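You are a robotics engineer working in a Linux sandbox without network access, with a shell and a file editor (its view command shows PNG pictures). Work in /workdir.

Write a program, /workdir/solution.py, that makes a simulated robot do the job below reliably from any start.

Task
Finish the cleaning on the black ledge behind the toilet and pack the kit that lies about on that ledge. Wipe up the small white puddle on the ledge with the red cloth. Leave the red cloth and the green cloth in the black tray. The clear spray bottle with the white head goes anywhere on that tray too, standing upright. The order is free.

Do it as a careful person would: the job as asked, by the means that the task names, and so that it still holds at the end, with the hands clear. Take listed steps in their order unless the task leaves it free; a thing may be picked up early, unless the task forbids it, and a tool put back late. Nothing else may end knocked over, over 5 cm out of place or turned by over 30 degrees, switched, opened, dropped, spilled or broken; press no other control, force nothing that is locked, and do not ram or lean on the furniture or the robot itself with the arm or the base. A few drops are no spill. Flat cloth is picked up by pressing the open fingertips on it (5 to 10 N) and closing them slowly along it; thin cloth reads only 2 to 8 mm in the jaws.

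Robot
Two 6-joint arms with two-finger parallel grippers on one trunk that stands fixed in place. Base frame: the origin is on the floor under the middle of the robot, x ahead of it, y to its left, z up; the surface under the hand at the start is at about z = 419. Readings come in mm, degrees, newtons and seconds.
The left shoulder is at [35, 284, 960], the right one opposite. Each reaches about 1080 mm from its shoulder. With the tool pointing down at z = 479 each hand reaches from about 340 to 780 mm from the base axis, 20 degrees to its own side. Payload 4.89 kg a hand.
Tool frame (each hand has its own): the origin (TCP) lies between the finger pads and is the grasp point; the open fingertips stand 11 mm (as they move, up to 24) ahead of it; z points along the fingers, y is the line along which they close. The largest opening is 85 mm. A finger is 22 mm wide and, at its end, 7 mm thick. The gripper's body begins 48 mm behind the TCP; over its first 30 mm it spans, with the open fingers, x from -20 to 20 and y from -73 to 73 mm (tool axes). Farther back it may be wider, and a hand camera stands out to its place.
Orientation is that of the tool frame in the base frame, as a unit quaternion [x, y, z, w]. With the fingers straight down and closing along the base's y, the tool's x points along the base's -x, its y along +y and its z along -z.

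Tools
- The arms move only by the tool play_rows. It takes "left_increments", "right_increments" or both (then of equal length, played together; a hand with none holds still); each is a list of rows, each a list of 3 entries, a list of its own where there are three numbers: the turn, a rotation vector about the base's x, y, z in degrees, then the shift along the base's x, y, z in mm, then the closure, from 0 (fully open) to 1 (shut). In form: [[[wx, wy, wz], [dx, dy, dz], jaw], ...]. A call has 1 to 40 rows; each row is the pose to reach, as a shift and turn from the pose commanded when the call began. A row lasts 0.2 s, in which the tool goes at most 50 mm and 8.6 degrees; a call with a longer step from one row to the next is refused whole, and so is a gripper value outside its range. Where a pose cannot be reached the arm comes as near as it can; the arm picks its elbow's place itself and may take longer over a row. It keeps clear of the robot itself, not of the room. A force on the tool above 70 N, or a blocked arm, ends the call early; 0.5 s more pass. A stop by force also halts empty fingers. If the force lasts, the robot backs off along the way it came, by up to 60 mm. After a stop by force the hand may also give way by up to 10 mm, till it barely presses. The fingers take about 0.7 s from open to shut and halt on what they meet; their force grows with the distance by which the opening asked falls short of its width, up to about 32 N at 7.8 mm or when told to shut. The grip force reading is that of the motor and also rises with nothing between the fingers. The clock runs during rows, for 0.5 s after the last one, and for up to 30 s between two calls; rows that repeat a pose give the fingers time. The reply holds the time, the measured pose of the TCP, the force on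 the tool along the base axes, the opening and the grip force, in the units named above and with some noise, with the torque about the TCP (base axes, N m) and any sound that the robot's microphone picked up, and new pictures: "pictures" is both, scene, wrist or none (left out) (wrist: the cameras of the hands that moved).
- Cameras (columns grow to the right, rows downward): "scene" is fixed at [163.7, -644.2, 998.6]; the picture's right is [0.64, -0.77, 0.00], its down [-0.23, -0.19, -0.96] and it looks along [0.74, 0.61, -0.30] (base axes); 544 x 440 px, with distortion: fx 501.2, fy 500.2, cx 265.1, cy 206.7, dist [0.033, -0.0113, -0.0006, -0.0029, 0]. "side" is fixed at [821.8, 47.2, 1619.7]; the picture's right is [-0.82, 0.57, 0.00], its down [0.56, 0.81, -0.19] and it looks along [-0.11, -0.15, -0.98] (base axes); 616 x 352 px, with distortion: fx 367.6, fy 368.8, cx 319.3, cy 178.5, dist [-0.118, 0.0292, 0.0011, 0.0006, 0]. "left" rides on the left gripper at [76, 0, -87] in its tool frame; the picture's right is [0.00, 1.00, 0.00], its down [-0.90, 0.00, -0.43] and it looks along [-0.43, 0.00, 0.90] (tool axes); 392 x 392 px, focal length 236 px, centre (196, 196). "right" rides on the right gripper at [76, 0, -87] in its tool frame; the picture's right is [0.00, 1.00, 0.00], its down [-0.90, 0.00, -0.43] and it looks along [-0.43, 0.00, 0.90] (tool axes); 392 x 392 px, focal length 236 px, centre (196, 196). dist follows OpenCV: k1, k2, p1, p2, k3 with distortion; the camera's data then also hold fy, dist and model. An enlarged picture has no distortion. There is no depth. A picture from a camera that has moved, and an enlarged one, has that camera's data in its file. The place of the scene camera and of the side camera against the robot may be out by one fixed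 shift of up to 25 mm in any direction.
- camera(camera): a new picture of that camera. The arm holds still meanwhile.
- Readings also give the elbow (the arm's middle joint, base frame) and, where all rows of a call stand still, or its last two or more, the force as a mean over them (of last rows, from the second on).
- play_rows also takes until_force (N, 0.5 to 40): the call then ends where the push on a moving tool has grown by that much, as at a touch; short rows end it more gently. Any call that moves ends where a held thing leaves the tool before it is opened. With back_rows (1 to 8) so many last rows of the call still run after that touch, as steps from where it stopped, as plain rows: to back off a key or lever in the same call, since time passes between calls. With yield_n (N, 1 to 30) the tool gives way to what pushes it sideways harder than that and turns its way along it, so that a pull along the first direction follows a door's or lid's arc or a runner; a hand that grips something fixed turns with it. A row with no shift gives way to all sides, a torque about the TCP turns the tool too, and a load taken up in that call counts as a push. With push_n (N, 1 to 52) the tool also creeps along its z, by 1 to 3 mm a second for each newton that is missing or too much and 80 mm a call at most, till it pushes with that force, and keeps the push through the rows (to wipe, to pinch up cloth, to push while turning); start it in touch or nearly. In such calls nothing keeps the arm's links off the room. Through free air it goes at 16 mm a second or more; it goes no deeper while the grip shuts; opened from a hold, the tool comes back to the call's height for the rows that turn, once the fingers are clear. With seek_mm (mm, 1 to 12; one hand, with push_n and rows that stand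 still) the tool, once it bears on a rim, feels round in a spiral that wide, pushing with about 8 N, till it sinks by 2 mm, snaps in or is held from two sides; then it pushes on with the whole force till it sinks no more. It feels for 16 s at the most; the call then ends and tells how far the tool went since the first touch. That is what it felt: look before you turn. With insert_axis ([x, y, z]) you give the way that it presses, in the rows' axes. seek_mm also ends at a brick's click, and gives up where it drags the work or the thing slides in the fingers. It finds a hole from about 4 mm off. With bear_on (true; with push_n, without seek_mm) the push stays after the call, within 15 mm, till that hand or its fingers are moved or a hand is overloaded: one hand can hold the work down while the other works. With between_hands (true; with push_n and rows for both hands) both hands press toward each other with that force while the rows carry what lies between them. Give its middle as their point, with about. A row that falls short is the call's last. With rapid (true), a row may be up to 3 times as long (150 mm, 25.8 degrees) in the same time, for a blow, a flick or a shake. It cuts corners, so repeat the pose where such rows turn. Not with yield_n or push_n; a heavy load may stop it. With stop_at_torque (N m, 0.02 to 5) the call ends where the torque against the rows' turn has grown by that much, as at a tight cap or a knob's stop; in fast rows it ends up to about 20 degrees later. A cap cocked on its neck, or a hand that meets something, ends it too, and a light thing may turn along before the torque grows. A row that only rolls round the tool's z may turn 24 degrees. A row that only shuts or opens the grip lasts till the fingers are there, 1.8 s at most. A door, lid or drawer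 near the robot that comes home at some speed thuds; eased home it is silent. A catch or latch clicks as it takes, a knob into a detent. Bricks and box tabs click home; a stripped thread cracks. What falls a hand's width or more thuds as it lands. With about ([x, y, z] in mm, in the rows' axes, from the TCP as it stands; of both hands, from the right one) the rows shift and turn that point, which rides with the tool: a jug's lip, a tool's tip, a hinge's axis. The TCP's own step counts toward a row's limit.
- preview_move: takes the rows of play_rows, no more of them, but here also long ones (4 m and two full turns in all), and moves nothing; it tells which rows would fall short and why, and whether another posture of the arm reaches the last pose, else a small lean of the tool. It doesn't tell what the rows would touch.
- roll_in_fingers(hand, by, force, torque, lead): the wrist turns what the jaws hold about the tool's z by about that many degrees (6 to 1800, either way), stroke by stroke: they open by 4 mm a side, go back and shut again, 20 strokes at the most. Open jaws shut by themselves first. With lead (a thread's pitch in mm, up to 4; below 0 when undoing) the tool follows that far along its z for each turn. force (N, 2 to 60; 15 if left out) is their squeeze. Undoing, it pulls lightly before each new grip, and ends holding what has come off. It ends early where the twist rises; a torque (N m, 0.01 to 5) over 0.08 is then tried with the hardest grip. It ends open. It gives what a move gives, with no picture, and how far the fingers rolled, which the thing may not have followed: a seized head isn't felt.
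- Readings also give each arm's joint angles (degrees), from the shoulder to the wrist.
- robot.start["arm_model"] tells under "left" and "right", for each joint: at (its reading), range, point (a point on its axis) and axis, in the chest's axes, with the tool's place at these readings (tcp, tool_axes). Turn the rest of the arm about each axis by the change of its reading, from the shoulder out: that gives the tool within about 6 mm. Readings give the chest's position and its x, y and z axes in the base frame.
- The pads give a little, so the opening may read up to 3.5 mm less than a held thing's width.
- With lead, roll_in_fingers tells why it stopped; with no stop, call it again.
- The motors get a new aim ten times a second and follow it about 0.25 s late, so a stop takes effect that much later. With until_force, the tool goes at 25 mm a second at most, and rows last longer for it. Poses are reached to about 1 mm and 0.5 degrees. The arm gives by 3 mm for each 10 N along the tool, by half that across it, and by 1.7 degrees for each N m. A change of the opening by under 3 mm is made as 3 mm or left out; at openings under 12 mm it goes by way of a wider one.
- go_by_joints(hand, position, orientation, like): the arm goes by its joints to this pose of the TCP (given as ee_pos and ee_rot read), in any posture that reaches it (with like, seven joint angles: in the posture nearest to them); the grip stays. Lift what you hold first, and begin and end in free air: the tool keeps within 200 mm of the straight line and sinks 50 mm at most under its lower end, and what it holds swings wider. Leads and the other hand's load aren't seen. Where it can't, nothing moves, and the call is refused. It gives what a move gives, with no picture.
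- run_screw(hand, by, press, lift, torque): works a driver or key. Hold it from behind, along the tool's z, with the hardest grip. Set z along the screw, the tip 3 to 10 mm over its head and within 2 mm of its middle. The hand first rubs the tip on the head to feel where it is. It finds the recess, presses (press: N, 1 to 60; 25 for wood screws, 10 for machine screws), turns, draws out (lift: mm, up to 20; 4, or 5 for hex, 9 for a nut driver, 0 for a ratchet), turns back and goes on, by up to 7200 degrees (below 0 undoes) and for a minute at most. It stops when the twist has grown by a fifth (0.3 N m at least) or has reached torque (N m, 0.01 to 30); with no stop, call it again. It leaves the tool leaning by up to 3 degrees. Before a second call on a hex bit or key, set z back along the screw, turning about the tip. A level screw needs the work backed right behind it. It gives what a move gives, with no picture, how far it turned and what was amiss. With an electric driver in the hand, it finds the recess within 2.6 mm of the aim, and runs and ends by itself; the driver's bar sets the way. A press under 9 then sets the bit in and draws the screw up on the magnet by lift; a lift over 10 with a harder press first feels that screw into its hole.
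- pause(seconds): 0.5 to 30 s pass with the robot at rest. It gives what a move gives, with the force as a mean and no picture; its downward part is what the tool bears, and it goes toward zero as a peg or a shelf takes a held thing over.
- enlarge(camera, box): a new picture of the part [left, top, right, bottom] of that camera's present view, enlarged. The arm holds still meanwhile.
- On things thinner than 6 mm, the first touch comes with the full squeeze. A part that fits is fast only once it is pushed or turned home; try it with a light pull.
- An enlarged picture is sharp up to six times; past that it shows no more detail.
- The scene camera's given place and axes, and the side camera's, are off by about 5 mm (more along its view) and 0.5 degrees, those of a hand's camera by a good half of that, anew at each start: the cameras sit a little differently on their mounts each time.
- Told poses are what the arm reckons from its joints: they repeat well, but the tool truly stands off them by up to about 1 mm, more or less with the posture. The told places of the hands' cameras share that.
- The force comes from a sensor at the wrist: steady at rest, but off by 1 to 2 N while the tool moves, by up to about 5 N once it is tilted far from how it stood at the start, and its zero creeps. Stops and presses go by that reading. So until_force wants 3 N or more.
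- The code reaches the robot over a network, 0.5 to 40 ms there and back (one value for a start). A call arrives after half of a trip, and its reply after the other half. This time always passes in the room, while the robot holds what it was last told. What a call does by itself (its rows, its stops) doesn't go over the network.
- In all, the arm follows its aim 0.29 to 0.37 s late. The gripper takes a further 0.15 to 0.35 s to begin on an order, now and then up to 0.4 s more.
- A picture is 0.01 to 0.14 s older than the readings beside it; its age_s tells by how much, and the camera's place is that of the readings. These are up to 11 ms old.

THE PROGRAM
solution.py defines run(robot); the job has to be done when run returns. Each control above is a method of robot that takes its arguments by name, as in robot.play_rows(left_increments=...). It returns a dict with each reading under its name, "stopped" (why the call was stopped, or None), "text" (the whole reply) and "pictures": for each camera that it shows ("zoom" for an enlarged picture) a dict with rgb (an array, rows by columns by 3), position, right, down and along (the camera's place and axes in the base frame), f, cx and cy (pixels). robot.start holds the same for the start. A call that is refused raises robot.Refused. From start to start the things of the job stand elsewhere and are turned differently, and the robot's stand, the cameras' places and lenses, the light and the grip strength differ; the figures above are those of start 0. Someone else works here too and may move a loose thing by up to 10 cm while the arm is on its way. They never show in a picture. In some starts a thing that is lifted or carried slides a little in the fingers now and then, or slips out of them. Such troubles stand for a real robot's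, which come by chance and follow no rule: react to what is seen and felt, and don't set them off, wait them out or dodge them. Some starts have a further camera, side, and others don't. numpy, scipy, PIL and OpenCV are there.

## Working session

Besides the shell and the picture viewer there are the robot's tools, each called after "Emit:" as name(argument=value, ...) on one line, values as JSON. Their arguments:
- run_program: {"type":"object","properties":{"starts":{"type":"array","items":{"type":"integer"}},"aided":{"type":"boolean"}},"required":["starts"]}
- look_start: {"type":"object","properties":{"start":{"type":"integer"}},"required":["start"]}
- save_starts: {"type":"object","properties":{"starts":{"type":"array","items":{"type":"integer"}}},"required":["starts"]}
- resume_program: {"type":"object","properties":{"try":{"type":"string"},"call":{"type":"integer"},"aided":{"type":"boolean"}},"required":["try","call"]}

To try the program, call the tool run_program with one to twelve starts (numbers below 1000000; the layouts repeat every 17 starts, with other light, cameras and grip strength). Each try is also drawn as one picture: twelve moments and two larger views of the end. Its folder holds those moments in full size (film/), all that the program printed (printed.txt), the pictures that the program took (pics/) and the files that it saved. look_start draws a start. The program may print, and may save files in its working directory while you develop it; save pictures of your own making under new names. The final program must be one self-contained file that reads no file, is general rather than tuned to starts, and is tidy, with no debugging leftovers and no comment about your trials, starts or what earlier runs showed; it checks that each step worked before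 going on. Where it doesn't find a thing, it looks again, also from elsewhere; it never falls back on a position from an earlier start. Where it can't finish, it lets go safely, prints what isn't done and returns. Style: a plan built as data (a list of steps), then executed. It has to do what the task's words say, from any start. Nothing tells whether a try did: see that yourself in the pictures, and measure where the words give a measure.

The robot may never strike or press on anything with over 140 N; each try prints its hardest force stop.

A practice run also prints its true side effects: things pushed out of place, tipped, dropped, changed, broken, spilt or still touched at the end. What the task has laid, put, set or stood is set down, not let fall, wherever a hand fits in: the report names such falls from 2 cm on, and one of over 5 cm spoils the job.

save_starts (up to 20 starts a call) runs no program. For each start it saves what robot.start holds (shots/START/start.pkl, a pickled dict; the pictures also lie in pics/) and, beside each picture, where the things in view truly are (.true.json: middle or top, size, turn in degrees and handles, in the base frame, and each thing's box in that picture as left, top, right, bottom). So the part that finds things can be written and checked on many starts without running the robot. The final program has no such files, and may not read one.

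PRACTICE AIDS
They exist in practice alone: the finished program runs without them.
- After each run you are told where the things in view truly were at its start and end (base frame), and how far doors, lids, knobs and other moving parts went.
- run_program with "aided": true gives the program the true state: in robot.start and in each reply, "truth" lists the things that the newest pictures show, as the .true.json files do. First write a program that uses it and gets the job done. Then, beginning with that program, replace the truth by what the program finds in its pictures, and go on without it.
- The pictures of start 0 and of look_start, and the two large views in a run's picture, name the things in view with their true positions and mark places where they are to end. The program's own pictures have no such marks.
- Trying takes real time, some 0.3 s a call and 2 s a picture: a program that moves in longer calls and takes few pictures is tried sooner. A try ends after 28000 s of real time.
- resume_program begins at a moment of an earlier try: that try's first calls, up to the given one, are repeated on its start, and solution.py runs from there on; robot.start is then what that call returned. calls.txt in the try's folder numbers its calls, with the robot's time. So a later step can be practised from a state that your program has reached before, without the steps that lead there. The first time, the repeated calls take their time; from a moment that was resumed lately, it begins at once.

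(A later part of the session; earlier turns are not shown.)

View /workdir/v/a.png

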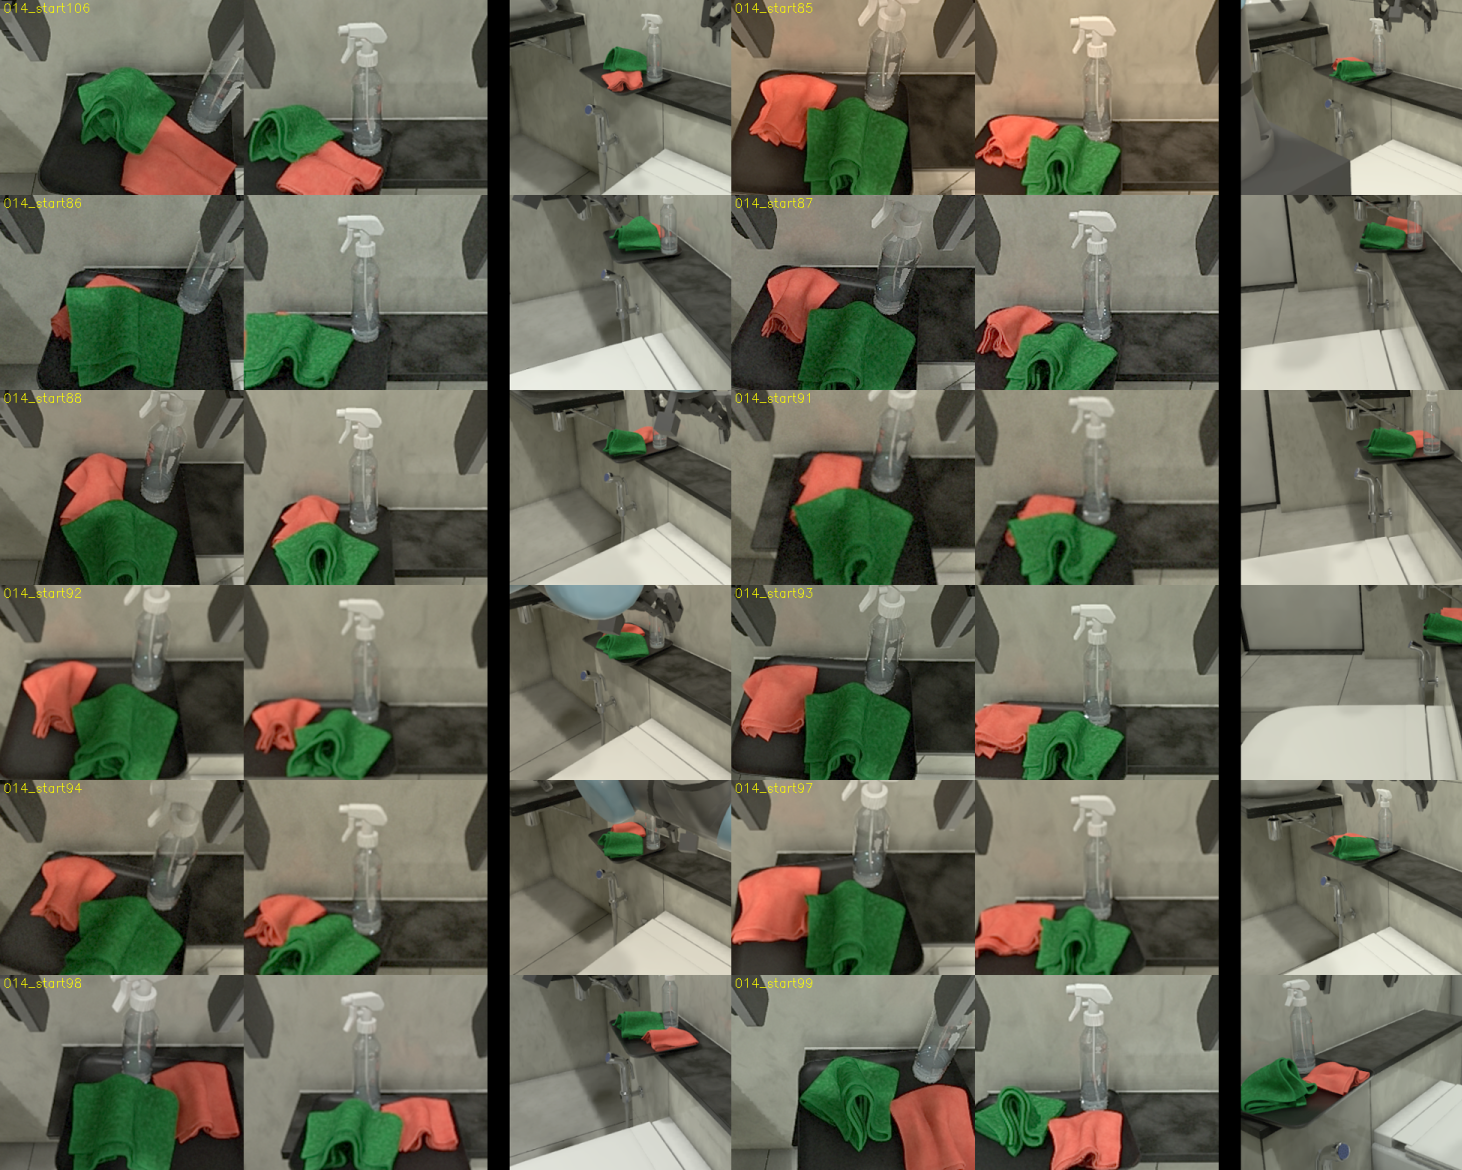

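View /workdir/v/b.png

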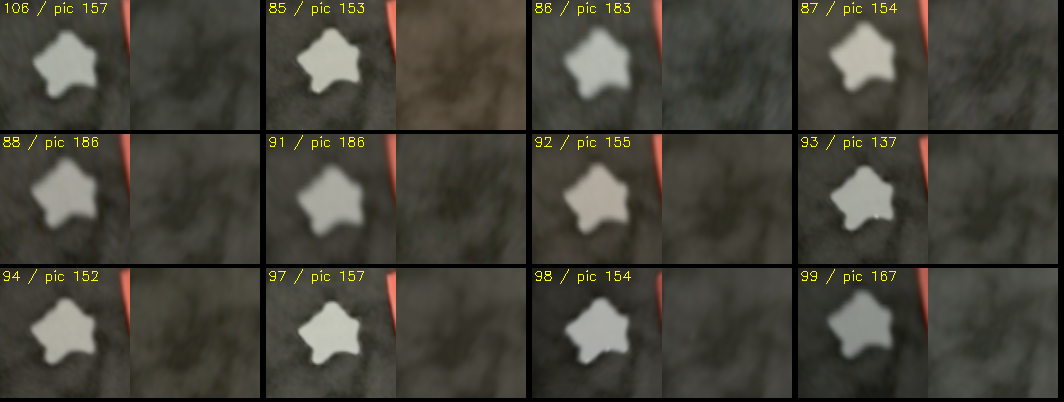

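View /workdir/v/c.png

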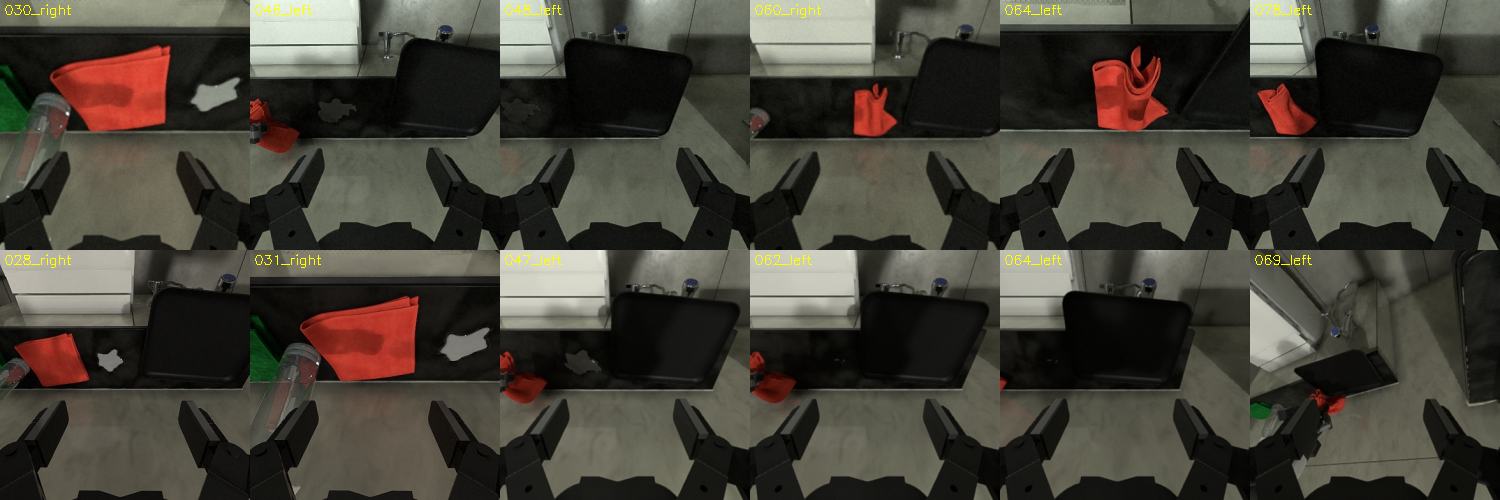

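```bash
cd /workdir && ls -la solution.py && (find . -name final.py -not -path './tries/*' | head -3 | while read f; do cmp "$f" solution.py && echo "same as $f"; done); python3 -m py_compile solution.py && echo compiles; wc -l solution.py; grep -nE "open\(|pickle|np\.load|imread|imwrite|truth|\.save\(" solution.py | head; ls
```

```text
-rw-r--r-- 1 agent agent 54910 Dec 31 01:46 solution.py
same as ./final.py
compiles
1140 solution.py
__pycache__
build.sh
dbg.py
dbg2.py
dev.py
e1.py
e2.py
e3.py
e4.py
e5.py
ends.py
expo.py
fake.py
final.py
final_011.py
final_013.py
fuzz.py
geo.py
inj.py
kin.py
lint.py
m.py
mont.py
pics
reach.py
rp.py
runs
shots
solution.py
src
src_009
src_011
start0
summ.py
t1.py
t10.py
t11.py
t12.py
t13.py
t14.py
t15.py
t16.py
t17.py
t18.py
t19.py
t2.py
t20.py
t21.py
t22.py
t23.py
t24.py
t3.py
t4.py
t5.py
t6.py
t7.py
t8.py
t9.py
tv.py
v
```

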